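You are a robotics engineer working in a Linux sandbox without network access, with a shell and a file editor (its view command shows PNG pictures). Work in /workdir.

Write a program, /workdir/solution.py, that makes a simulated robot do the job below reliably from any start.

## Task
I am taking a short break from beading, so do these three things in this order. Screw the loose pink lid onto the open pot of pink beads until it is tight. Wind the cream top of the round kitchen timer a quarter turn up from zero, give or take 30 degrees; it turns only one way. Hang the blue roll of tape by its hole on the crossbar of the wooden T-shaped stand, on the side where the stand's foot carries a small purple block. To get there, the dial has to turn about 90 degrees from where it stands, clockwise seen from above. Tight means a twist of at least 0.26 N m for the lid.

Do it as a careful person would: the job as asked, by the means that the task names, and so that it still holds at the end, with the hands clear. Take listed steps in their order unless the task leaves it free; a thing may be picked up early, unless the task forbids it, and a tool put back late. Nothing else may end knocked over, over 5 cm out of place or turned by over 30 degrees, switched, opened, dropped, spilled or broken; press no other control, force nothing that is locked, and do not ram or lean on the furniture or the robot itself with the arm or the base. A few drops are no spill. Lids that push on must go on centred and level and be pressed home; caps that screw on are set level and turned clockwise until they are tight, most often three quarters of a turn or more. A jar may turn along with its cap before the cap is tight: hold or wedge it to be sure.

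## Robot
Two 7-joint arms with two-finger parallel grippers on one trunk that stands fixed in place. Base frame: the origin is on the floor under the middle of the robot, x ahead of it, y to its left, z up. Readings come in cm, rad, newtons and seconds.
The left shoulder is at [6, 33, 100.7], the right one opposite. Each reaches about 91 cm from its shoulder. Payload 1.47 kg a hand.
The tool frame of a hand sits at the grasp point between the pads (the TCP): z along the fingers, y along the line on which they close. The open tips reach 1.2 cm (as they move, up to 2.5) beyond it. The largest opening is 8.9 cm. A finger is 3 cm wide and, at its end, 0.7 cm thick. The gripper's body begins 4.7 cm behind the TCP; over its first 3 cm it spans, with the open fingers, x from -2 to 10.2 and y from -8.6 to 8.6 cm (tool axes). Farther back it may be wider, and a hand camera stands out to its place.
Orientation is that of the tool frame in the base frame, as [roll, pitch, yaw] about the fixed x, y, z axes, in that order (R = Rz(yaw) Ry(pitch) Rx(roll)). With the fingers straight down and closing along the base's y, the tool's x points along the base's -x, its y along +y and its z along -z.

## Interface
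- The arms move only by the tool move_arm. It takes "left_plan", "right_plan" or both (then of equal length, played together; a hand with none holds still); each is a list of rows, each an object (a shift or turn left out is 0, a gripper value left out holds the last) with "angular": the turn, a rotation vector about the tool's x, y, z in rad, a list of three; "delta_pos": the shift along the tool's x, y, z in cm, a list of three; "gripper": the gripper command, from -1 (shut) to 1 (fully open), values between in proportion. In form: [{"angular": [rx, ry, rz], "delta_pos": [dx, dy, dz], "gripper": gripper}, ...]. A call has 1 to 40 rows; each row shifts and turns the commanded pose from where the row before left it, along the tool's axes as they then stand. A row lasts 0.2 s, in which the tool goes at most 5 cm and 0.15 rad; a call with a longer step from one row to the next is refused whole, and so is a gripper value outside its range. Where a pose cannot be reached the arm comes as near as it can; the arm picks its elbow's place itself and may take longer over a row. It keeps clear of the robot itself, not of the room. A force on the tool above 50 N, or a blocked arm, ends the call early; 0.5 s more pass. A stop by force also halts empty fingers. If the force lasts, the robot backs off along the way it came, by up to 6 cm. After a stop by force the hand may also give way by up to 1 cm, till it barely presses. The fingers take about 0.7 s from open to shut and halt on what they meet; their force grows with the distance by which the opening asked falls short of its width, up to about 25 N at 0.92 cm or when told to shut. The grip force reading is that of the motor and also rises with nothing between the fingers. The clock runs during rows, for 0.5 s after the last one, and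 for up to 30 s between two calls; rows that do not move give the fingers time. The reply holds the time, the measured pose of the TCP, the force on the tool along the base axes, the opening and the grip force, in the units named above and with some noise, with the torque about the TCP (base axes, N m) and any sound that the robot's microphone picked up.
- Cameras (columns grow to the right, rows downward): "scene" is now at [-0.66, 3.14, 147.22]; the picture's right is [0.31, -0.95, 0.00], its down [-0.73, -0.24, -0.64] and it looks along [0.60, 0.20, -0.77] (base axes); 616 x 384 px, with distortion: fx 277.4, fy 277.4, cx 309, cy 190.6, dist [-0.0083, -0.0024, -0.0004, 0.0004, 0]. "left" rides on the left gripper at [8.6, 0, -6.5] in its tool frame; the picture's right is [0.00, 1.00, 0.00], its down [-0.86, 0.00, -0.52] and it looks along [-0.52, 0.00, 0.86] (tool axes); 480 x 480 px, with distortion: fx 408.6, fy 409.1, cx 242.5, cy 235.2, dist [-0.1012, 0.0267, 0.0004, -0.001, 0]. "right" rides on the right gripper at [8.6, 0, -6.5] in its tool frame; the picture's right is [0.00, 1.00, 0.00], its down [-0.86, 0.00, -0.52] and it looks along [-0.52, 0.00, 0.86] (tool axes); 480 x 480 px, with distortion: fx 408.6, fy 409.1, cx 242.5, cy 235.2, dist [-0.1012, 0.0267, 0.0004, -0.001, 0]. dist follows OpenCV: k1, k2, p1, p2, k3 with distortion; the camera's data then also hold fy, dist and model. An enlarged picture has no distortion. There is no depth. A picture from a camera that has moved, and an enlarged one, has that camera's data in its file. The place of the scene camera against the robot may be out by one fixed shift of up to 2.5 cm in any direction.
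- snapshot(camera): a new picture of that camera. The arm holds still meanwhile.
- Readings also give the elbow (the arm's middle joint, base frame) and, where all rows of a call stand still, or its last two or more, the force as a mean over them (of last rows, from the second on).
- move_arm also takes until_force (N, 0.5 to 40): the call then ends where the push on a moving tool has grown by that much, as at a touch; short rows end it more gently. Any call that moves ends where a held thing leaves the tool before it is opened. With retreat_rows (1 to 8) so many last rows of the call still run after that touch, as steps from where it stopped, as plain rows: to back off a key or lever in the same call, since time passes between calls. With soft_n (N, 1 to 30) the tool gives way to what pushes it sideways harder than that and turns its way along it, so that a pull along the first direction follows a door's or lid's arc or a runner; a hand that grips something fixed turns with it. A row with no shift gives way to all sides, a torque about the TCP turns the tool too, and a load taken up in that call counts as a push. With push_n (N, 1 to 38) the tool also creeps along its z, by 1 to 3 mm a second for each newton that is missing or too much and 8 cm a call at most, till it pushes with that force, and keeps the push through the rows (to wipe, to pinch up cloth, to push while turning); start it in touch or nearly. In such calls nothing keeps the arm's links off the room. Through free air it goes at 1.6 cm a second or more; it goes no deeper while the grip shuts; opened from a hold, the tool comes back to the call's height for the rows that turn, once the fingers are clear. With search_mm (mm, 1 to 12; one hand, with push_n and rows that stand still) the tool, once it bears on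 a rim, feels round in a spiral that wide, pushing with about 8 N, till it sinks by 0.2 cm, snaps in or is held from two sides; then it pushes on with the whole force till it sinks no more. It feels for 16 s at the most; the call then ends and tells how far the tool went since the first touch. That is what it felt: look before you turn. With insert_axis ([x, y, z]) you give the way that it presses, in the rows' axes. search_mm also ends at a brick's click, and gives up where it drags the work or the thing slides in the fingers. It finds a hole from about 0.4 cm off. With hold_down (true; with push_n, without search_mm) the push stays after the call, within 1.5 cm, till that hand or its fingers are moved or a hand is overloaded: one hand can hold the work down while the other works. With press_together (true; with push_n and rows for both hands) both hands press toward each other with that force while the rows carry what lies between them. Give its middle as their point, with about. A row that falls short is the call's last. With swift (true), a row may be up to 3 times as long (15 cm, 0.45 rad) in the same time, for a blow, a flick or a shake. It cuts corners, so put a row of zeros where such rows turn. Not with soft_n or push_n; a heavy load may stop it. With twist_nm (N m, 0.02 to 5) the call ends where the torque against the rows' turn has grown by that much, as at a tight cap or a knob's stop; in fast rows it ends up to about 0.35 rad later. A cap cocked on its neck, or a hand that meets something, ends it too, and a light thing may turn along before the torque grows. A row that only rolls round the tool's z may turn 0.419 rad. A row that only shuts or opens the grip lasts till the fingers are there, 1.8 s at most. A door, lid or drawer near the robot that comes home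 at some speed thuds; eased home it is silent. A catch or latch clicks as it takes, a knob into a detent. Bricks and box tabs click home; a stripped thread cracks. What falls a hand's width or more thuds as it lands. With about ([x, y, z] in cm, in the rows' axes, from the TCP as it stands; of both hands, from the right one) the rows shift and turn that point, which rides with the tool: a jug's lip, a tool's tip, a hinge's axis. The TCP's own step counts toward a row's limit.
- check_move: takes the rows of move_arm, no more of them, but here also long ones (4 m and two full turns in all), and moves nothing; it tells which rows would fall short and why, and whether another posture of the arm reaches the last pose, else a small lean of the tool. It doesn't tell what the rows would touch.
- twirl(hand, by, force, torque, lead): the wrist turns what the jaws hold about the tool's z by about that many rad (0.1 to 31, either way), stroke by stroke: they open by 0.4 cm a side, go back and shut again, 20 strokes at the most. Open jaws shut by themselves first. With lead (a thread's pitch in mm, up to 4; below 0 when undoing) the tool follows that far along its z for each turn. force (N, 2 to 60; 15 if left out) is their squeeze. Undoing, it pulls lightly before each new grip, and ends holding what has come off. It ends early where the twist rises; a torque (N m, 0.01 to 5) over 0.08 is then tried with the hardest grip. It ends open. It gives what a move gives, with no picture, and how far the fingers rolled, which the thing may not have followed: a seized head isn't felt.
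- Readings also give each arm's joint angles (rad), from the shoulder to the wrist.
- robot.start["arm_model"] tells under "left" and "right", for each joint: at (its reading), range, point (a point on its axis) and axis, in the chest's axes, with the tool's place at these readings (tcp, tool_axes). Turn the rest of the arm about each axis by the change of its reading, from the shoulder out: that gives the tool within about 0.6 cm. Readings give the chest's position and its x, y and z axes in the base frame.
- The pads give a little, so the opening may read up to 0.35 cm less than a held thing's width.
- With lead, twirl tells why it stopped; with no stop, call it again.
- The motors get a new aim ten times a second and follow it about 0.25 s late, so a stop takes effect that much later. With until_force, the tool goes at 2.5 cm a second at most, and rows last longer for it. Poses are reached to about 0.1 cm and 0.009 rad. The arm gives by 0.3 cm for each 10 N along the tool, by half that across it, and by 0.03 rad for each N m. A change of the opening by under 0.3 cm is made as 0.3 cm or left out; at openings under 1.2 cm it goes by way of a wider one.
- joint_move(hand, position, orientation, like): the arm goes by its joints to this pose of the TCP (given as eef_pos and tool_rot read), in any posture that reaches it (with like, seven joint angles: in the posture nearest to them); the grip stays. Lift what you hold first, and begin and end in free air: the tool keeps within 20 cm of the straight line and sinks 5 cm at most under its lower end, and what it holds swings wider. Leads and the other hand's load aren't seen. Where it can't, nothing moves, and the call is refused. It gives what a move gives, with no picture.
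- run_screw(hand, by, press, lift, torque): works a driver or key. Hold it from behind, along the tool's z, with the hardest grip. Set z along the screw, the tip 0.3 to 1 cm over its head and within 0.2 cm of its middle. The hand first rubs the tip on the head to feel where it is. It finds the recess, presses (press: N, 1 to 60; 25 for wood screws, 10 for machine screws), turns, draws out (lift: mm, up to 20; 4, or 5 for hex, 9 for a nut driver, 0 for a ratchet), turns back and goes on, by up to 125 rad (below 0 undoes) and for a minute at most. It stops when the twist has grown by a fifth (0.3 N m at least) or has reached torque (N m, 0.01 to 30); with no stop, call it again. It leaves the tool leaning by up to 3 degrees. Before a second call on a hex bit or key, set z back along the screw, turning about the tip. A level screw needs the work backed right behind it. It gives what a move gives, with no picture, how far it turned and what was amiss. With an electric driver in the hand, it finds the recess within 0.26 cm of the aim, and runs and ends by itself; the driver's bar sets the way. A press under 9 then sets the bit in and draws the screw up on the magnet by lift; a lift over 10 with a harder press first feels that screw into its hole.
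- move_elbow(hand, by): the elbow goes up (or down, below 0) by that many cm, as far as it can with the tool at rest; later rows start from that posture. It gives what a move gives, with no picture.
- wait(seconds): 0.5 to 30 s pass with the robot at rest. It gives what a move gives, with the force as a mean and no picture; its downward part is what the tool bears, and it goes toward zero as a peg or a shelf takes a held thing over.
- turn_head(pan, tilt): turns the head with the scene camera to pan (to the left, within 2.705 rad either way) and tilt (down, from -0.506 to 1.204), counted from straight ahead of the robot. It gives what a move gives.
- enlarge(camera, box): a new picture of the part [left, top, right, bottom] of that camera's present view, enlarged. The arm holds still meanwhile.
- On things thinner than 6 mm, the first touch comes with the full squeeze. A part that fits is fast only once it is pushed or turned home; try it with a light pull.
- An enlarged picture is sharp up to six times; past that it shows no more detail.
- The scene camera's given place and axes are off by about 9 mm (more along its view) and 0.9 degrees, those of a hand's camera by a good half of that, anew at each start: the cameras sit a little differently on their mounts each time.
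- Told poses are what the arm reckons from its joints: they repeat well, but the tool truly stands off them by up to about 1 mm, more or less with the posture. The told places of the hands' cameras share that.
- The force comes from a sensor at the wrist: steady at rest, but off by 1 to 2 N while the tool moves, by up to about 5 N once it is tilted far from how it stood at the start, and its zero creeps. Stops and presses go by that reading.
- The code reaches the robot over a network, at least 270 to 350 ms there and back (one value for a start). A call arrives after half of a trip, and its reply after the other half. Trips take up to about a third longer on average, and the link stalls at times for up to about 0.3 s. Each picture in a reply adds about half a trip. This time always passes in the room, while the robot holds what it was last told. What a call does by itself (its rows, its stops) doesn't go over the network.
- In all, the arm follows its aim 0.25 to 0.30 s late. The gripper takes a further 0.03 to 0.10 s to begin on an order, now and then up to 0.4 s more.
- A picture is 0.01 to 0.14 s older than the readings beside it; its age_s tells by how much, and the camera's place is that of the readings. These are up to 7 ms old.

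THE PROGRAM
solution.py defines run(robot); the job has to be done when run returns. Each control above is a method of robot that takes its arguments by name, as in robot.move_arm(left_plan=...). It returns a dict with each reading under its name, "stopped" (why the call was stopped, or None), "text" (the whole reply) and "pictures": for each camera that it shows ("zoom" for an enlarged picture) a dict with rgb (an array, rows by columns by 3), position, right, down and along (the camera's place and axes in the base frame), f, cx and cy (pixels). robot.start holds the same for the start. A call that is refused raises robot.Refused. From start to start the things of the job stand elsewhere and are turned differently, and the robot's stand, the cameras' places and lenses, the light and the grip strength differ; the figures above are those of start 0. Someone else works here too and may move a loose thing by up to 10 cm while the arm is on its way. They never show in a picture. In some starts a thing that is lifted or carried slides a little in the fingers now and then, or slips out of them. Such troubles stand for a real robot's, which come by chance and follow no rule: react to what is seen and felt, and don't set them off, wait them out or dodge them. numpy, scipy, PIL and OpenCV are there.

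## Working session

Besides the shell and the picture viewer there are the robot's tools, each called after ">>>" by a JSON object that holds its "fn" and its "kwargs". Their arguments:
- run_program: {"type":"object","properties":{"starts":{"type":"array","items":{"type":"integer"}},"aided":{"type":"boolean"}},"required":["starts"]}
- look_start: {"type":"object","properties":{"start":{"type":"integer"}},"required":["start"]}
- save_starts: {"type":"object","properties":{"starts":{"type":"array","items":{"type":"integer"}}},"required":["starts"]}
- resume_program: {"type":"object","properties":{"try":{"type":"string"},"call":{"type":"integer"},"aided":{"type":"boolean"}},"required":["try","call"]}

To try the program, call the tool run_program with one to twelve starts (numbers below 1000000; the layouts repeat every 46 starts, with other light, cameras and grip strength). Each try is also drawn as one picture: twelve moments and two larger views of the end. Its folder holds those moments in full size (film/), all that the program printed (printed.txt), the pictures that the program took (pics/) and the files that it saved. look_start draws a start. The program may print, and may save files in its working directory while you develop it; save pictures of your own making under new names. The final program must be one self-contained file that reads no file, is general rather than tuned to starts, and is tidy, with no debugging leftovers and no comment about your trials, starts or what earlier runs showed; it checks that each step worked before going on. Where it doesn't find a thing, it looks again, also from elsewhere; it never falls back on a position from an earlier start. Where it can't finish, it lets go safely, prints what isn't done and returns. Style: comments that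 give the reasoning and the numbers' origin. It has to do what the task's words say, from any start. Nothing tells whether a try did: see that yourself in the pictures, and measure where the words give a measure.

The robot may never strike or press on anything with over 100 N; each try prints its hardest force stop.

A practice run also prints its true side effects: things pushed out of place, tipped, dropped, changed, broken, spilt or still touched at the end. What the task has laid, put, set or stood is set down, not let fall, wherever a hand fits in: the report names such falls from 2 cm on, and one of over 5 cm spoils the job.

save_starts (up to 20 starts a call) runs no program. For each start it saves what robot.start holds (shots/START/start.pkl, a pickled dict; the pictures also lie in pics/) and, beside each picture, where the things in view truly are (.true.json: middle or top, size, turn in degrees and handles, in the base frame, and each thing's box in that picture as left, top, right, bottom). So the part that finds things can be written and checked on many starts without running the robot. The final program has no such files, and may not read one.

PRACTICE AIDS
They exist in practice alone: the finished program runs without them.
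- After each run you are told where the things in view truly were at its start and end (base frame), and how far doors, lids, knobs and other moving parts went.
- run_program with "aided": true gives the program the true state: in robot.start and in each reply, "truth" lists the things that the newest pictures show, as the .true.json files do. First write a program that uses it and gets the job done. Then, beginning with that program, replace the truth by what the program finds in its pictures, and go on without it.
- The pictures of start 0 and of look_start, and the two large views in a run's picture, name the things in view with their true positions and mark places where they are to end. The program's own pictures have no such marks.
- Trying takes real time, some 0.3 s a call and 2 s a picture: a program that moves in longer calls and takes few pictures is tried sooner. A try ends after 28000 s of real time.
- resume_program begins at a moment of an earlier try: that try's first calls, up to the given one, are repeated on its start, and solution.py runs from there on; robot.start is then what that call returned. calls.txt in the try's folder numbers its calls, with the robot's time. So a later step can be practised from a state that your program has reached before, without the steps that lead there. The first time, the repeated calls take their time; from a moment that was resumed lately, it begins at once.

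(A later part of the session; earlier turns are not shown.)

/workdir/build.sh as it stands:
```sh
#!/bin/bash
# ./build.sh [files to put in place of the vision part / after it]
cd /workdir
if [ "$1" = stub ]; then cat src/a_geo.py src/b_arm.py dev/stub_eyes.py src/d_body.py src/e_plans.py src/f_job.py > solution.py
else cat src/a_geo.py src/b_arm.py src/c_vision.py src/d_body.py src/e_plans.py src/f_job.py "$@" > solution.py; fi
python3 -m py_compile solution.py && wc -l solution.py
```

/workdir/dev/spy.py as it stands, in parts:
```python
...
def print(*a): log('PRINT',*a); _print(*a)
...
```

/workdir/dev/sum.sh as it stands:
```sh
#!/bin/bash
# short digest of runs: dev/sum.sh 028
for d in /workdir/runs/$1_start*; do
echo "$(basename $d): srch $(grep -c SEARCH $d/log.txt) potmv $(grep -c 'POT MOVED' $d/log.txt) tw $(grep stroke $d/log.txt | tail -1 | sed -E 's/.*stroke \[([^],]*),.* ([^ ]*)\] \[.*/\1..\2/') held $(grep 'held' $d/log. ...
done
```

View /workdir/runs/033_start22/film.png

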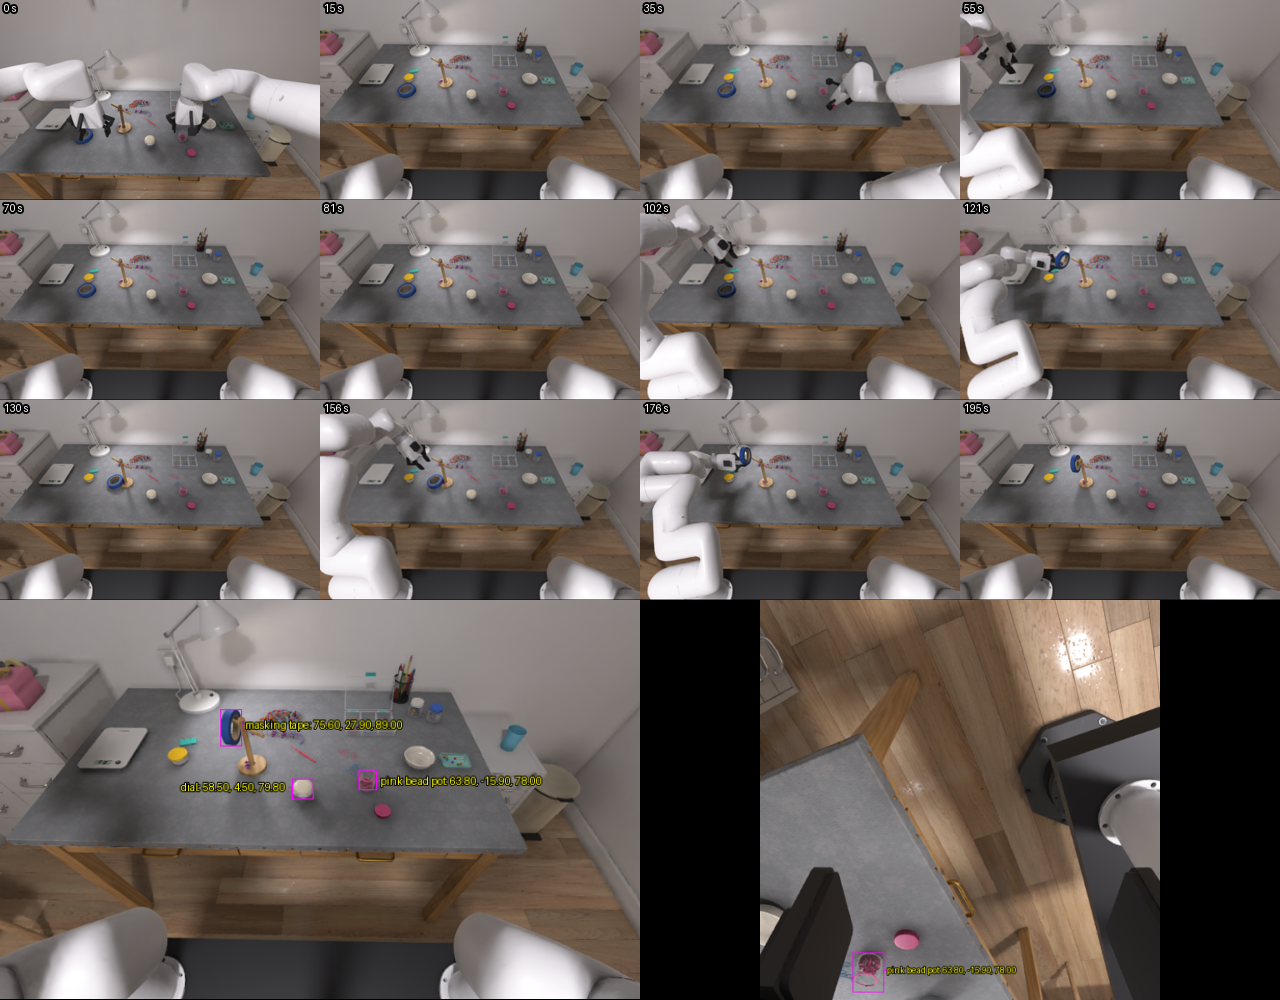

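```bash
cd /workdir; ls runs/033_start22/film; python3 -c "
from PIL import Image
import glob
fs=sorted(glob.glob('runs/033_start22/film/*'))
ims=[Image.open(f).convert('RGB') for f in fs]
print([i.size for i in ims])
sel=[ims[k] for k in (5,8,9,11)]
W,H=sel[0].size
box=(int(W*0.2),int(H*0.25),int(W*0.48),int(H*0.55))
cr=[s.crop(box).resize((600,400),Image.LANCZOS) for s in sel]
o=Image.new('RGB',(1200,800))
for k,c in enumerate(cr): o.paste(c,((k%2)*600,(k//2)*400))
o.save('/tmp/a.png')
"
```

```text
00_0s.png
01_15s.png
02_35s.png
03_55s.png
04_70s.png
05_81s.png
06_102s.png
07_121s.png
08_130s.png
09_156s.png
10_176s.png
11_195s.png
[(640, 400), (640, 400), (640, 400), (640, 400), (640, 400), (640, 400), (640, 400), (640, 400), (640, 400), (640, 400), (640, 400), (640, 400)]
```

View /tmp/a.png

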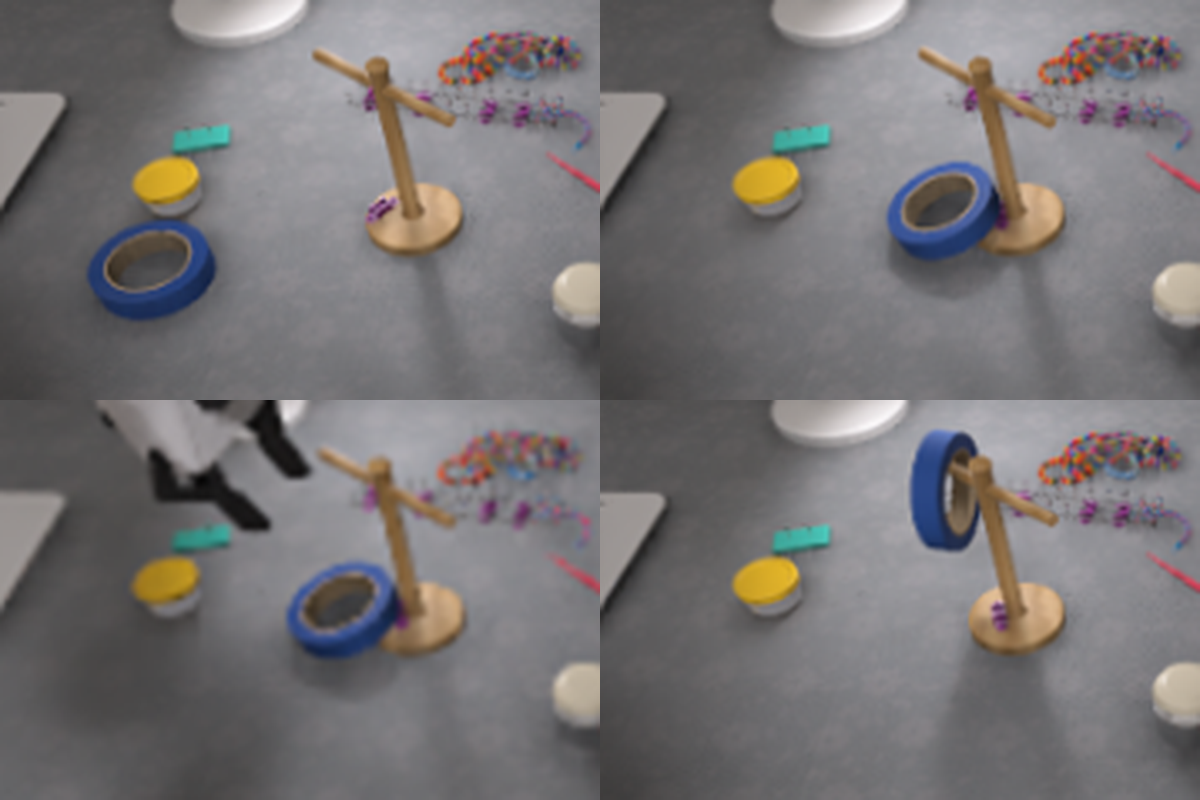

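```bash
cd /workdir; ./build.sh dev/spy.py; cat dev/spy.py | head -80
```

```text
2031 solution.py


# ---- dev only
import pickle, os
_S=dict(truth={},n=0,now={},body=None)
def log(*a):
    with open('log.txt','a') as f: _print('%4.0f'%(_S['body'].state['time_s'] if _S['body'] else 0),*a,file=f)
_print=print
def print(*a): log('PRINT',*a); _print(*a)
np.set_printoptions(precision=2,suppress=True,linewidth=170)
def _take(rep):
    now={}
    for t in rep.get('truth',[]) or []:
        if t['name']=='lid' and abs(t['size'][0]-4.9)>0.3: continue
        now[t['name']]=t
    _S['truth'].update(now); _S['now']=now
def _true(name):
    T=_S['truth']
    try:
        if name=='stand':
            b=T["stand's bar"]; a=b['yaw']*DEG; p=np.array(b['top'])-5*level(a); return shift([p[0],p[1],TABLE])@turn([0,0,a])
        c=T[{'pot':'pink bead pot','closed pot':'pink bead pot','lid':'lid','timer':'dial','tape':'masking tape'}[name]]['centre']
        return shift([c[0],c[1],c[2]-0.6 if name=='lid' else TABLE])
    except KeyError: return shift([0,0,0.])
def _wrap(cls,name,after):
    f=getattr(cls,name)
    def g(s,*a,**k):
        r=f(s,*a,**k); after(s,r,*a,**k); return r
    setattr(cls,name,g)
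def _call(s,r,control,**k):
    _S['body']=s; _S['n']+=1
    if r.get('pictures'): _take(r)
    if r.get('stopped'): log('  stop',control,str(r['stopped'])[:70],{x:y for x,y in k.items() if 'plan' not in x})
    for l in r.get('text','').split('\n'):
        if any(w in l for w in ('sound','heard','microphone','click','thud','tick','crack')): log('  SOUND',l[:120])
_wrap(Body,'call',_call)
def _shot(s,v,*a):
    v.n=_S['n']; side=v.camera
    pickle.dump(dict(rgb=np.clip(v.rgb,0,255).astype(np.uint8),pic=_S['pic'],cam=side,mount=s.mounts[side],truth=_S['truth'],now=_S['now'],tool=None if side=='scene' else s.body.pose(side)) if 0 else dict(pic=_S['pic'],cam=side,mount=s.mounts[side],truth=_S['truth'],now=_S['now'],tool=None if side=='scene' else s.body.pose(side)),open('p%03d_%s.pkl'%(v.n,side),'wb'))
_vi=View.__init__
def _vi2(s,picture,*a): _S['pic']=picture; _vi(s,picture,*a)
View.__init__=_vi2
_wrap(Eyes,'snapshot',_shot); _wrap(Eyes,'enlarged',_shot)
_measure=measure
def measure(view,name,guess,span,doubt):
    s=_measure(view,name,guess,span,doubt); T=_true(name); e=(origin(s.frame)-origin(T))[:2]
    if name=='tape' and s.frame[2,2]<0.9999 and s.share>0.3: t=_S['truth'].get('masking tape',{}); log('FALLEN %.2f'%s.share,carry(s.frame,1.25*UP[None])[0]-t.get('centre',0),'tilt %.0f'%(np.arccos(s.frame[2,2])/DEG),t.get('tilt'))
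    if s.share<0.2 and view.camera=='scene': return s
    log('  see',view.n,view.camera,name.replace(' ','_'),'%.2f'%s.share,e,'moved %.1f'%length((origin(s.frame)-origin(guess))[:2]),'yaw %.0f'%((rotvec_of(inverse(T)@s.frame)[2]/DEG+90)%180-90) if name=='stand' else '')
    return s
_wrap(Job,'note',lambda s,r,name,si: name=='stand' and r and (s.things['stand'][:,0]@_true('stand')[:,0]<0) and log('WRONG SIDE'))
_wrap(Eyes,'calibrate',lambda s,r,side,name,*a: log('calib',side,origin(r)-origin(_true(name)),origin(s.mounts[side]),rotvec_of(s.mounts[side])/DEG))
_wrap(Eyes,'align_head',lambda s,r,*a: log('align',origin(s.mounts['scene']),rotvec_of(s.mounts['scene'])/DEG))
_wrap(Eyes,'table',lambda s,r,things: pickle.dump((r.from_clutter.astype(np.float16),r.from_unusable.astype(np.float16),things),open('table.pkl','wb')))
def _held(s,r,view,name,guess,tips):
    t=_S['truth'].get({'lid':'lid','tape':'masking tape'}[name],{}); h=(0.6 if name=='lid' else 1.25)*UP[None]
    log('held',view.n,name,'%.2f'%r.share,'slid',carry(r.frame,h)[0]-carry(guess,h)[0],'tipped %.1f'%(np.arccos(min(1,r.frame[:,2]@guess[:,2]))/DEG),'err',carry(r.frame,h)[0]-t.get('centre',0),'tilt %.1f true'%(np.arccos(abs(r.frame[2,2]))/DEG),t.get('tilt'))
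_wrap(Eyes,'held',_held)
_best=best_of
def best_of(view,name,frames,freedom,margin=0.5):
    r=_best(view,name,frames,freedom,margin); _S['best']=r; return r
_wrap(Eyes,'tape_hangs',lambda s,r,stand: log('hangs',_S['n'],r,'%.2f'%_S['best'].share,carry(inverse(stand),np.array([_S['truth'].get('masking tape',{}).get('centre',[0,0,0])]))[0]))
def _rows(s,r,side,rows,**k):
    if 'search_mm' in k: log('SEARCH',r)
    if 'push_n' in k or 'until_force' in k and k['until_force']<4: log('  at',side,origin(s.pose(side)),k)
_wrap(Body,'rows',_rows)
_wrap(Body,'grasp',lambda s,r,side,w,name: log('grasp',side,name,s.gap(side),s.state[side+'_grasp_force']))
_tw=Body.twist
def _tw2(s,side,c):
    r=_tw(s,side,c); _S.setdefault('tw',[]).append(round(float(r),2)); return r
Body.twist=_tw2
_wrap(Job,'turn_lid',lambda s,r,*a: log('stroke',_S.pop('tw'),s.body.force('right')))
_wrap(Job,'turn_dial',lambda s,r,side,a: log('wound',side,round(s.dial()/DEG)))
_wrap(Job,'move_thing',lambda s,r,n,t: log(n.upper(),'MOVED',t,'home',s.pot_home))
_wrap(Job,'put_lid_on',lambda s,r: log('lid on; pot yaw',_S['truth']['pink bead pot']['yaw'] if _S['truth'] else 0))
_wrap(Job,'attempt',lambda s,r,step,what: log('==',what,r,{k:_S['truth'][k].get('yaw') for k in ('pink bead pot','kitchen timer') if k in _S['truth']},_S['truth'].get('dial',{}).get('now')))
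_plan=plan_tape
def plan_tape(*a):
    p=_plan(*a); log('tape plan',origin(p.carry@inverse(p.grasp)).round().tolist()); return p
```

>>> {"fn": "run_program", "kwargs": {"starts": [66,75,78,139,142,146,149,153,157,161,164,169], "aided": true}}

```text
start 66: the program ran to its end; ended at 349 s after 214 calls; force stops 0; side effects: none; picture: runs/034_start66/film.png
truly, at the start (base frame, cm): pink bead pot middle [66.1, 2.4, 78.0], turned 22.0 degrees; dial middle [64.1, 15.5, 79.8], turned to 0.0 degrees (shut 0.0, open 355.0); masking tape middle [63.7, 42.2, 76.2], turned -143.0 degrees; stand's bar top [81.8, 25.2, 92.8], turned 66.0 degrees; lid middle [58.0, -25.0, 75.6], turned -90.0 degrees; kitchen timer middle [64.1, 15.5, 76.7], turned -87.0 degrees; loose blue loom band middle [74.4, -17.1, 75.1]; loose blue loom band middle [76.5, -15.0, 75.1]; loose blue loom band middle [76.8, -16.9, 75.2]; loose blue loom band middle [74.9, -21.0, 75.1]; loose blue loom band middle [77.5, -18.8, 75.1]; loose blue loom band middle [78.1, -17.9, 75.1]; loose blue loom band middle [76.7, -21.1, 75.1]; loom hook middle [83.8, 0.8, 75.3], turned 48.0 degrees; loose pink loom band middle [83.1, -14.7, 75.1]; loose pink loom band middle [82.9, -17.9, 75.1]
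truly, at the end (base frame, cm): pink bead pot middle [66.7, 2.4, 78.0], turned 14.0 degrees; dial middle [64.0, 15.4, 79.8], turned to 83.8 degrees (shut 0.0, open 355.0); masking tape middle [81.9, 25.7, 89.0], turned 172.0 degrees; stand's bar top [81.8, 25.2, 92.8], turned 66.0 degrees
truly, parts that move: dial turns from 0 (shut) to 355 (open) degrees: 0 at the start, 0 to 91.8 on the way, 83.8 at the end; tool drawer slides from 0 (shut) to 280 (open) mm: 0 at the start, 0 to 0 on the way, 0 at the end; kitchen scale tare button slides from 0 (shut) to 2 (open) mm: -0 at the start, -0 to -0 on the way, -0 at the end; band drawer slides from 0 (shut) to 280 (open) mm: 0 at the start, 0 to 0 on the way, 0 at the end; band box lid turns from 0 (shut) to 115 (open) degrees: 115 at the start, 115 to 115 on the way, 115 at the end
All is done.

start 75: the program ran to its end; ended at 385 s after 221 calls; force stops 0; side effects: none; picture: runs/034_start75/film.png
truly, at the start (base frame, cm): pink bead pot middle [51.7, -3.4, 78.0], turned 87.0 degrees; dial middle [50.8, 5.1, 79.8], turned to 0.0 degrees (shut 0.0, open 355.0); masking tape middle [55.9, 33.0, 76.2], turned -71.0 degrees; stand's bar top [59.9, 11.5, 92.8], turned -176.0 degrees; kitchen timer middle [50.8, 5.1, 76.7], turned 113.0 degrees; bracelet stand middle [64.9, 11.9, 85.1], turned -176.0 degrees; loom base middle [62.2, 10.0, 76.8], turned -176.0 degrees; lid middle [58.0, -20.0, 75.6], turned -90.0 degrees
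truly, at the end (base frame, cm): pink bead pot middle [52.0, -3.4, 78.0], turned 79.0 degrees; dial middle [50.8, 4.9, 79.8], turned to 89.5 degrees (shut 0.0, open 355.0); masking tape middle [59.4, 11.5, 89.0], turned -70.0 degrees; stand's bar top [59.9, 11.5, 92.8], turned -176.0 degrees
truly, parts that move: dial turns from 0 (shut) to 355 (open) degrees: 0 at the start, 0 to 96.4 on the way, 89.5 at the end; tool drawer slides from 0 (shut) to 280 (open) mm: 0 at the start, 0 to 0 on the way, 0 at the end; band drawer slides from 0 (shut) to 280 (open) mm: 0 at the start, 0 to 0 on the way, 0 at the end
All is done.

start 78: the program ran to its end; ended at 377 s after 218 calls; force stops 0; side effects: none; picture: runs/034_start78/film.png
truly, at the start (base frame, cm): pink bead pot middle [72.5, -7.3, 78.0], turned -70.0 degrees; dial middle [56.1, -7.6, 79.8], turned to 0.0 degrees (shut 0.0, open 355.0); masking tape middle [55.8, 27.4, 76.2], turned 88.0 degrees; stand's bar top [77.2, 18.8, 92.8], turned 97.0 degrees; kitchen timer middle [56.1, -7.6, 76.7], turned -13.0 degrees; lid middle [58.0, -30.0, 75.6], turned -90.0 degrees; loose blue loom band middle [74.4, -22.2, 75.1]; bracelet stand middle [77.8, 13.9, 85.1], turned 97.0 degrees; loom base middle [75.8, 16.5, 76.8], turned 97.0 degrees; loose blue loom band middle [76.5, -20.0, 75.1]; loose blue loom band middle [74.9, -26.0, 75.1]; loose blue loom band middle [76.8, -21.9, 75.2]
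truly, at the end (base frame, cm): pink bead pot middle [72.5, -7.4, 78.0], turned -81.0 degrees; dial middle [55.8, -7.4, 79.8], turned to 92.3 degrees (shut 0.0, open 355.0); masking tape middle [77.0, 19.6, 88.9], turned 15.0 degrees; stand's bar top [77.1, 18.9, 92.8], turned 98.0 degrees
truly, parts that move: dial turns from 0 (shut) to 355 (open) degrees: 0 at the start, 0 to 101.4 on the way, 92.3 at the end; tool drawer slides from 0 (shut) to 280 (open) mm: 0 at the start, 0 to 0 on the way, 0 at the end; band drawer slides from 0 (shut) to 280 (open) mm: 0 at the start, 0 to 0 on the way, 0 at the end
All is done.

start 139: the program ran to its end; ended at 377 s after 210 calls; force stops 0; side effects: none; picture: runs/034_start139/film.png
truly, at the start (base frame, cm): pink bead pot middle [67.0, -12.1, 78.0], turned 79.0 degrees; dial middle [57.1, 0.8, 79.8], turned to 0.0 degrees (shut 0.0, open 355.0); masking tape middle [54.9, 47.1, 76.2], turned -153.0 degrees; stand's bar top [74.6, 25.9, 92.8], turned 81.0 degrees
truly, at the end (base frame, cm): pink bead pot middle [67.7, -12.3, 78.0], turned 73.0 degrees; dial middle [56.9, 0.8, 79.8], turned to 90.4 degrees (shut 0.0, open 355.0); masking tape middle [74.6, 26.9, 89.0], turned -174.0 degrees; stand's bar top [74.5, 26.0, 92.8], turned 82.0 degrees
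truly, parts that move: dial turns from 0 (shut) to 355 (open) degrees: 0 at the start, 0 to 98.8 on the way, 90.4 at the end; tool drawer slides from 0 (shut) to 280 (open) mm: 0 at the start, 0 to 0 on the way, 0 at the end; kitchen scale tare button slides from 0 (shut) to 2 (open) mm: -0 at the start, -0 to -0 on the way, -0 at the end; band drawer slides from 0 (shut) to 280 (open) mm: 0 at the start, 0 to 0 on the way, 0 at the end; band box lid turns from 0 (shut) to 115 (open) degrees: 115 at the start, 115 to 115 on the way, 115 at the end
All is done.

start 142: the program ran to its end; ended at 365 s after 214 calls; force stops 0; side effects: none; picture: runs/034_start142/film.png
truly, at the start (base frame, cm): pink bead pot middle [65.4, -32.9, 78.0], turned 115.0 degrees; dial middle [67.4, -6.2, 79.8], turned to 0.0 degrees (shut 0.0, open 355.0); masking tape middle [60.8, 35.7, 76.2], turned 17.0 degrees; kitchen timer middle [67.4, -6.2, 76.7], turned 43.0 degrees; bracelet stand middle [78.0, 16.6, 85.1], turned -149.0 degrees; loom base middle [76.4, 13.7, 76.8], turned -149.0 degrees
truly, at the end (base frame, cm): pink bead pot middle [65.7, -32.7, 78.0], turned 106.0 degrees; dial middle [67.1, -6.2, 79.8], turned to 92.3 degrees (shut 0.0, open 355.0); masking tape middle [72.4, 13.2, 89.0], turned 111.0 degrees; stand's bar top [73.7, 14.0, 92.8], turned -149.0 degrees
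truly, parts that move: dial turns from 0 (shut) to 355 (open) degrees: 0 at the start, 0 to 99.6 on the way, 92.3 at the end; tool drawer slides from 0 (shut) to 280 (open) mm: 0 at the start, 0 to 0 on the way, 0 at the end; kitchen scale tare button slides from 0 (shut) to 2 (open) mm: -0 at the start, -0 to -0 on the way, -0 at the end; band drawer slides from 0 (shut) to 280 (open) mm: 0 at the start, 0 to 0 on the way, 0 at the end
All is done.

start 146: the program ran to its end; ended at 337 s after 198 calls; force stops 0; side effects: none; picture: runs/034_start146/film.png
truly, at the start (base frame, cm): pink bead pot middle [54.7, -32.9, 78.0], turned -160.0 degrees; dial middle [67.8, -26.3, 79.8], turned to 0.0 degrees (shut 0.0, open 355.0); masking tape middle [59.6, 44.5, 76.2], turned -146.0 degrees; stand's bar top [58.6, 11.5, 92.8], turned -168.0 degrees; lid middle [58.0, -25.0, 75.6], turned -90.0 degrees; kitchen timer middle [67.8, -26.3, 76.7], turned 112.0 degrees; bracelet stand middle [63.5, 12.5, 85.1], turned -168.0 degrees; loom base middle [61.1, 10.3, 76.8], turned -168.0 degrees; loose blue loom band middle [74.9, -21.0, 75.1]; loose blue loom band middle [74.4, -17.2, 75.1]; loose blue loom band middle [76.7, -21.1, 75.1]; tool drawer middle [64.2, -23.0, 65.1], slid to 0.0 (shut 0.0, open 28.0); loose blue loom band middle [76.8, -16.9, 75.2]; loose blue loom band middle [77.5, -18.8, 75.1]; loose blue loom band middle [76.5, -15.0, 75.1]; loose blue loom band middle [78.1, -17.9, 75.1]
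truly, at the end (base frame, cm): pink bead pot middle [55.6, -32.6, 78.0], turned 166.0 degrees; dial middle [67.8, -26.4, 79.8], turned to 90.5 degrees (shut 0.0, open 355.0); masking tape middle [56.6, 11.0, 88.9], turned -72.0 degrees; stand's bar top [58.6, 11.5, 92.8], turned -168.0 degrees
truly, parts that move: dial turns from 0 (shut) to 355 (open) degrees: 0 at the start, 0 to 99.7 on the way, 90.5 at the end; tool drawer slides from 0 (shut) to 280 (open) mm: 0 at the start, 0 to 0 on the way, 0 at the end; kitchen scale tare button slides from 0 (shut) to 2 (open) mm: -0 at the start, -0 to -0 on the way, -0 at the end; band drawer slides from 0 (shut) to 280 (open) mm: 0 at the start, 0 to 0 on the way, 0 at the end
All is done.

start 149: the program ran to its end; ended at 348 s after 205 calls; force stops 0; side effects: none; picture: runs/034_start149/film.png
truly, at the start (base frame, cm): pink bead pot middle [63.5, -38.8, 78.0], turned -52.0 degrees; dial middle [59.4, -15.8, 79.8], turned to 0.0 degrees (shut 0.0, open 355.0); masking tape middle [60.7, 32.2, 76.2], turned -5.0 degrees; bracelet stand middle [78.7, 13.8, 85.1], turned 100.0 degrees; loom base middle [76.6, 16.3, 76.8], turned 100.0 degrees; kitchen timer middle [59.4, -15.8, 76.7], turned 34.0 degrees
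truly, at the end (base frame, cm): pink bead pot middle [63.6, -39.1, 78.0], turned -64.0 degrees; dial middle [59.2, -16.0, 79.8], turned to 92.1 degrees (shut 0.0, open 355.0); masking tape middle [77.5, 19.8, 88.9], turned 19.0 degrees; stand's bar top [77.7, 18.7, 92.8], turned 101.0 degrees
truly, parts that move: dial turns from 0 (shut) to 355 (open) degrees: 0 at the start, 0 to 98.9 on the way, 92.1 at the end; tool drawer slides from 0 (shut) to 280 (open) mm: 0 at the start, 0 to 0 on the way, 0 at the end; band drawer slides from 0 (shut) to 280 (open) mm: 0 at the start, 0 to 0 on the way, 0 at the end; kitchen scale tare button slides from 0 (shut) to 2 (open) mm: -0 at the start, -0 to -0 on the way, -0 at the end
All is done.

start 153: the program ran to its end; ended at 311 s after 186 calls; force stops 0; side effects: none; picture: runs/034_start153/film.png
truly, at the start (base frame, cm): pink bead pot middle [65.7, -23.5, 78.0], turned 149.0 degrees; dial middle [65.5, 6.5, 79.8], turned to 0.0 degrees (shut 0.0, open 355.0); masking tape middle [48.1, 25.1, 76.2], turned 21.0 degrees; stand's bar top [75.4, 26.9, 92.8], turned 95.0 degrees; bracelet stand middle [75.8, 21.9, 85.1], turned 95.0 degrees; lid middle [53.0, -20.0, 75.6], turned -90.0 degrees; loom base middle [73.9, 24.6, 76.8], turned 95.0 degrees; kitchen timer middle [65.5, 6.5, 76.7], turned -72.0 degrees
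truly, at the end (base frame, cm): pink bead pot middle [66.3, -23.4, 78.0], turned 136.0 degrees; dial middle [65.3, 6.6, 79.8], turned to 91.5 degrees (shut 0.0, open 355.0); masking tape middle [75.2, 28.4, 88.9], turned 18.0 degrees; stand's bar top [75.4, 26.9, 92.8], turned 96.0 degrees
truly, parts that move: dial turns from 0 (shut) to 355 (open) degrees: 0 at the start, 0 to 98.3 on the way, 91.5 at the end; tool drawer slides from 0 (shut) to 280 (open) mm: 0 at the start, 0 to 0 on the way, 0 at the end; band drawer slides from 0 (shut) to 280 (open) mm: 0 at the start, 0 to 0 on the way, 0 at the end; band box lid turns from 0 (shut) to 115 (open) degrees: 115 at the start, 115 to 115 on the way, 115 at the end
All is done.

start 157: the program ran to its end; ended at 393 s after 212 calls; force stops 0; side effects: none; picture: runs/034_start157/film.png
truly, at the start (base frame, cm): pink bead pot middle [56.5, -38.7, 78.0], turned -18.0 degrees; dial middle [77.7, -26.4, 79.8], turned to 0.0 degrees (shut 0.0, open 355.0); masking tape middle [52.0, 26.2, 76.2], turned 168.0 degrees; stand's bar top [58.4, 2.8, 92.8], turned 88.0 degrees; bracelet stand middle [58.2, -2.2, 85.1], turned 88.0 degrees; loom base middle [56.6, 0.7, 76.8], turned 88.0 degrees; lid middle [58.0, -25.0, 75.6], turned -90.0 degrees
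truly, at the end (base frame, cm): pink bead pot middle [57.1, -38.6, 78.0], turned -24.0 degrees; dial middle [77.8, -26.3, 79.8], turned to 93.8 degrees (shut 0.0, open 355.0); masking tape middle [58.4, 4.4, 89.0], turned 165.0 degrees; stand's bar top [58.4, 2.8, 92.8], turned 88.0 degrees
truly, parts that move: dial turns from 0 (shut) to 355 (open) degrees: 0 at the start, 0 to 102.4 on the way, 93.8 at the end; tool drawer slides from 0 (shut) to 280 (open) mm: 0 at the start, 0 to 0 on the way, 0 at the end; band drawer slides from 0 (shut) to 280 (open) mm: 0 at the start, 0 to 0 on the way, 0 at the end
All is done.

start 161: the program ran to its end; ended at 432 s after 239 calls; force stops 0; side effects: none; picture: runs/034_start161/film.png
truly, at the start (base frame, cm): pink bead pot middle [69.4, -18.3, 78.0], turned 145.0 degrees; dial middle [56.7, -0.7, 79.8], turned to 0.0 degrees (shut 0.0, open 355.0); masking tape middle [58.8, 42.1, 76.2], turned 128.0 degrees; kitchen timer middle [56.7, -0.7, 76.7], turned 101.0 degrees
truly, at the end (base frame, cm): pink bead pot middle [69.8, -18.7, 78.0], turned 122.0 degrees; dial middle [56.7, -0.9, 79.8], turned to 91.4 degrees (shut 0.0, open 355.0); masking tape middle [76.6, 22.8, 88.9], turned 22.0 degrees; stand's bar top [76.8, 22.2, 92.8], turned 105.0 degrees
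truly, parts that move: dial turns from 0 (shut) to 355 (open) degrees: 0 at the start, 0 to 103.8 on the way, 91.4 at the end; tool drawer slides from 0 (shut) to 280 (open) mm: 0 at the start, 0 to 0 on the way, 0 at the end; kitchen scale tare button slides from 0 (shut) to 2 (open) mm: -0 at the start, -0 to -0 on the way, -0 at the end; band drawer slides from 0 (shut) to 280 (open) mm: 0 at the start, 0 to 0 on the way, 0 at the end; band box lid turns from 0 (shut) to 115 (open) degrees: 115 at the start, 115 to 115 on the way, 115 at the end
While trying to hang up the tape: the left hand met something on its way.
All is done.

start 164: the program ran to its end; ended at 398 s after 222 calls; force stops 0; side effects: none; picture: runs/034_start164/film.png
truly, at the start (base frame, cm): pink bead pot middle [72.4, -25.2, 78.0], turned -76.0 degrees; dial middle [62.0, -14.8, 79.8], turned to 0.0 degrees (shut 0.0, open 355.0); masking tape middle [62.0, 26.3, 76.2], turned -128.0 degrees; stand's bar top [61.7, 3.2, 92.8], turned -174.0 degrees; bracelet stand middle [66.7, 3.7, 85.1], turned -174.0 degrees; loom base middle [64.0, 1.8, 76.8], turned -174.0 degrees; lid middle [58.0, -25.0, 75.6], turned -90.0 degrees; kitchen timer middle [62.0, -14.8, 76.7], turned -23.0 degrees
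truly, at the end (base frame, cm): pink bead pot middle [72.8, -25.1, 78.0], turned -90.0 degrees; dial middle [61.9, -14.8, 79.8], turned to 91.8 degrees (shut 0.0, open 355.0); masking tape middle [61.4, 3.2, 88.9], turned 79.0 degrees; stand's bar top [61.7, 3.2, 92.8], turned -174.0 degrees
truly, parts that move: dial turns from 0 (shut) to 355 (open) degrees: 0 at the start, 0 to 102.6 on the way, 91.8 at the end; tool drawer slides from 0 (shut) to 280 (open) mm: 0 at the start, 0 to 0 on the way, 0 at the end; band drawer slides from 0 (shut) to 280 (open) mm: 0 at the start, 0 to 0 on the way, 0 at the end; band box lid turns from 0 (shut) to 115 (open) degrees: 115 at the start, 115 to 115 on the way, 115 at the end
All is done.

start 169: the program ran to its end; ended at 370 s after 205 calls; force stops 0; side effects: none; picture: runs/034_start169/film.png
truly, at the start (base frame, cm): pink bead pot middle [69.4, -18.1, 78.0], turned -64.0 degrees; dial middle [62.2, 5.1, 79.8], turned to 0.0 degrees (shut 0.0, open 355.0); masking tape middle [63.3, 28.1, 76.2], turned -113.0 degrees; stand's bar top [79.9, 28.4, 92.8], turned 99.0 degrees; kitchen timer middle [62.2, 5.1, 76.7], turned -9.0 degrees
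truly, at the end (base frame, cm): pink bead pot middle [69.7, -18.2, 78.0], turned -74.0 degrees; dial middle [62.2, 5.1, 79.8], turned to 90.7 degrees (shut 0.0, open 355.0); masking tape middle [79.8, 29.3, 89.0], turned -157.0 degrees; stand's bar top [79.9, 28.4, 92.8], turned 99.0 degrees
truly, parts that move: dial turns from 0 (shut) to 355 (open) degrees: 0 at the start, 0 to 97.5 on the way, 90.7 at the end; tool drawer slides from 0 (shut) to 280 (open) mm: 0 at the start, 0 to 0 on the way, 0 at the end; band drawer slides from 0 (shut) to 280 (open) mm: 0 at the start, 0 to 0 on the way, 0 at the end; band box lid turns from 0 (shut) to 115 (open) degrees: 115 at the start, 115 to 115 on the way, 115 at the end
All is done.
```

```bash
cd /workdir; dev/sum.sh 034; echo; tail -42 runs/034_start161/log.txt | cut -c1-200; grep -h calib runs/034_start*/log.txt | cut -c1-120
```

```text
034_start139: srch 1 potmv 2 tw 0.02..0.47 held lid:1.00 tape:0.59  hang True 0.51 [ 6.03 -0.09 14.  ] low pot:0.27  
034_start142: srch 0 potmv 2 tw -0.0..0.44 held lid:0.97 tape:0.67  hang True 0.83 [ 6.48 -0.03 14.  ] low pot:0.27  
034_start146: srch 1 potmv 0 tw -0.03..0.4 held lid:0.98 tape:0.72  hang True 0.90 [ 7.12  0.19 13.9 ] low stand:0.62 stand:0.60 stand:0.40 stand:0.54 stand:0.22 pot:0.25 stand:0.65  
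034_start149: srch 0 potmv 2 tw 0.0..0.39 held lid:0.83 tape:0.67  hang True 0.62 [ 6.18  0.03 13.9 ] low pot:0.28  
034_start153: srch 0 potmv 0 tw 0.0..0.39 held lid:1.00 tape:0.79  hang True 0.99 [ 6.38  0.16 13.9 ] low pot:0.27  
034_start157: srch 0 potmv 2 tw -0.01..0.46 held lid:0.86 tape:0.69  hang True 0.60 [ 6.57 -0.29 14.  ] low pot:0.27  
034_start161: srch 0 potmv 2 tw 0.05..0.47 held lid:0.88 tape:0.69  hang True 0.65 [ 5.63  0.09 13.9 ] low pot:0.27  
034_start164: srch 0 potmv 2 tw -0.01..0.41 held lid:1.00 tape:0.76  hang True 0.77 [ 5.39 -0.08 13.9 ] low pot:0.25  
034_start169: srch 0 potmv 2 tw -0.02..0.38 held lid:0.82 tape:0.75  hang True 0.99 [ 5.68 -0.05 14.  ] low pot:0.27  
034_start66: srch 0 potmv 2 tw 0.01..0.42 held lid:0.97 tape:0.53  hang True 0.64 [ 5.4   0.08 14.  ] low pot:0.23  
034_start75: srch 0 potmv 2 tw -0.01..0.46 held lid:0.98 tape:0.72  hang True 0.88 [ 5.4   0.02 14.  ] low pot:0.27 stand:0.68  
034_start78: srch 0 potmv 2 tw 0.02..0.44 held lid:0.98 tape:0.71  hang True 1.00 [ 5.69 -0.01 13.9 ] low pot:0.25  

 273   see 160 right closed_pot 1.00 [-0.06 -0.12] moved 0.1 
 273 POT MOVED [ 69.71 -18.71  75.  ] home [ 69.71 -18.71  75.  ]
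 273 == put the pot back True {'pink bead pot': 122.0, 'kitchen timer': 101.0} 0.0
 279   see 164 scene stand 0.84 [0.07 0.01] moved 0.0 yaw 0
 279   see 165 scene closed_pot 1.00 [0.07 0.01] moved 0.2 
 279   see 166 scene timer 0.94 [ 0.01 -0.05] moved 0.0 
 279   see 167 scene tape 0.88 [-0.09 -0.17] moved 0.0 
 292   see 171 right timer 1.00 [-0.03 -0.14] moved 0.1 
 299 grasp right timer 6.12 24.5
 311 wound right 102
 311 == wind the timer True {'pink bead pot': 122.0, 'kitchen timer': 101.0} 0.0
 316 hangs 183 False 0.00 [29.07 12.06  1.2 ]
 316   see 185 scene stand 0.84 [0.07 0.01] moved 0.0 yaw 0
 316   see 186 scene closed_pot 1.00 [0.06 0.01] moved 0.0 
 316   see 187 scene timer 0.96 [-0.08 -0.04] moved 0.1 
 316   see 188 scene tape 0.88 [-0.08 -0.17] moved 0.0 
 330   see 193 left stand 0.85 [0.08 0.12] moved 0.1 yaw -0
 332 tape plan [[59.0, 42.0, 78.0], [68.0, 37.0, 78.0], [75.0, 28.0, 92.0]]
 349   see 198 left tape 1.00 [0.07 0.05] moved 0.3 
 351   see 200 left tape 0.90 [0.08 0.03] moved 0.0 
 355   stop move_arm stopped in row 5 (left hand): the force on the tool changed by as much {'until_force': 7}
 355 PRINT While trying to hang up the tape: the left hand met something on its way.
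 359 hangs 205 False 0.00 [20.7  17.85  1.2 ]
 359   see 207 scene stand 0.85 [0.07 0.02] moved 0.1 yaw 1
 359   see 208 scene closed_pot 1.00 [0.06 0.01] moved 0.0 
 359   see 209 scene timer 0.95 [-0.05 -0.05] moved 0.0 
 359 FALLEN 0.96 [-0.15 -0.15  0.24] tilt 2 0
 359   see 210 scene tape 0.96 [-0.12 -0.14] moved 10.1 
 374   see 215 left stand 0.85 [0.04 0.11] moved 0.1 yaw -0
 376 tape plan [[55.0, 33.0, 78.0], [66.0, 33.0, 78.0], [75.0, 28.0, 92.0]]
 393   see 220 left tape 0.98 [0.05 0.05] moved 0.3 
 393 tape plan [[56.0, 33.0, 78.0], [66.0, 33.0, 78.0], [75.0, 28.0, 92.0]]
 402   see 222 left tape 1.00 [0.04 0.08] moved 0.0 
 404   see 224 left tape 0.90 [0.05 0.06] moved 0.0 
 409 grasp left tape 2.12 24.9
 414 held 228 tape 0.69 slid [ 0.11 -0.13  0.03] tipped 0.5 err [ 0.06 -0.09  0.01] tilt 80.0 true 100
 423   stop move_arm stopped in row 7 (left hand): the force on the tool changed by as much {'until_force': 2.5}
 423   at left [72.12 22.6  87.04] {'until_force': 2.5}
 431 hangs 239 True 0.65 [ 5.63  0.09 13.9 ]
 431 == hang up the tape True {'pink bead pot': 122.0, 'kitchen timer': 103.0} 91.4
 431 == clear the hands True {'pink bead pot': 122.0, 'kitchen timer': 103.0} 91.4
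 431 PRINT All is done.
  39 calib right [0.02 0.06 0.  ] [ 0.46  0.03 -0.08] [-0.07 -0.38  0.11]
  62 calib left [-0.16 -0.1   0.  ] [0.31 0.25 0.65] [ 0.44  0.2  -0.03]
  34 calib right [-0.12  0.11  0.  ] [-0.34 -0.26 -0.49] [0.42 0.33 0.42]
  62 calib left [-0.03 -0.07  0.  ] [ 0.61 -0.04  1.31] [-0.08  0.23  0.55]
  53 calib right [ 0.23 -0.04  0.  ] [-0.42 -0.32 -0.13] [ 0.84 -0.25  0.47]
  80 calib left [-0.05  0.12  0.  ] [0.3  0.05 0.54] [-0.24  0.23  0.48]
  39 calib right [-0.13 -0.01  0.  ] [-0.09 -0.26  0.18] [ 0.1   0.06 -0.19]
  64 calib left [-0.01 -0.04  0.  ] [-0.34  0.02  0.55] [-0.12  0.1   0.16]
  40 calib right [ 0.09 -0.04  0.  ] [0.12 0.38 0.2 ] [ 0.64  0.1  -0.07]
  63 calib left [0.11 0.13 0.  ] [-0.12  0.31 -0.47] [0.06 0.05 0.1 ]
  43 calib right [0.16 0.04 0.  ] [-0.13 -0.51  0.23] [-0.32  0.17  0.29]
  74 calib left [-0.13  0.03  0.  ] [-0.22 -0.14  0.36] [ 0.01 -0.09 -0.08]
  45 calib right [-0.02 -0.1   0.  ] [ 0.3  -0.06 -0.1 ] [ 0.27  0.21 -0.3 ]
  78 calib left [0.09 0.07 0.  ] [-0.14  0.1   0.31] [-0.01 -0.3   0.08]
  51 calib right [-0.03 -0.13  0.  ] [ 0.47 -0.04  0.22] [0.77 0.58 0.05]
  76 calib left [ 0.11 -0.1   0.  ] [ 0.07  0.07 -1.04] [0.32 0.22 0.17]
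  39 calib right [-0.1  -0.12  0.  ] [0.34 0.04 0.17] [0.07 0.4  0.03]
  62 calib left [0.01 0.1  0.  ] [-0.23  0.41 -0.56] [0.19 0.27 0.16]
  41 calib right [ 0.16 -0.02  0.  ] [-0.16  0.03  1.27] [-0.21  0.66 -0.35]
  66 calib left [0.08 0.12 0.  ] [-0.36  0.29  0.7 ] [ 0.1   0.05 -0.03]
  38 calib right [0.02 0.16 0.  ] [0.08 0.38 1.57] [-0.07 -0.1  -0.29]
  61 calib left [-0.13  0.02  0.  ] [-0.41  0.3  -0.5 ] [0.01 0.32 0.17]
  34 calib right [ 0.06 -0.11  0.  ] [-0.31  0.14  0.12] [-0.01  0.1  -0.14]
  62 calib left [0.02 0.13 0.  ] [ 0.26  0.11 -0.01] [0.67 0.54 0.11]
```

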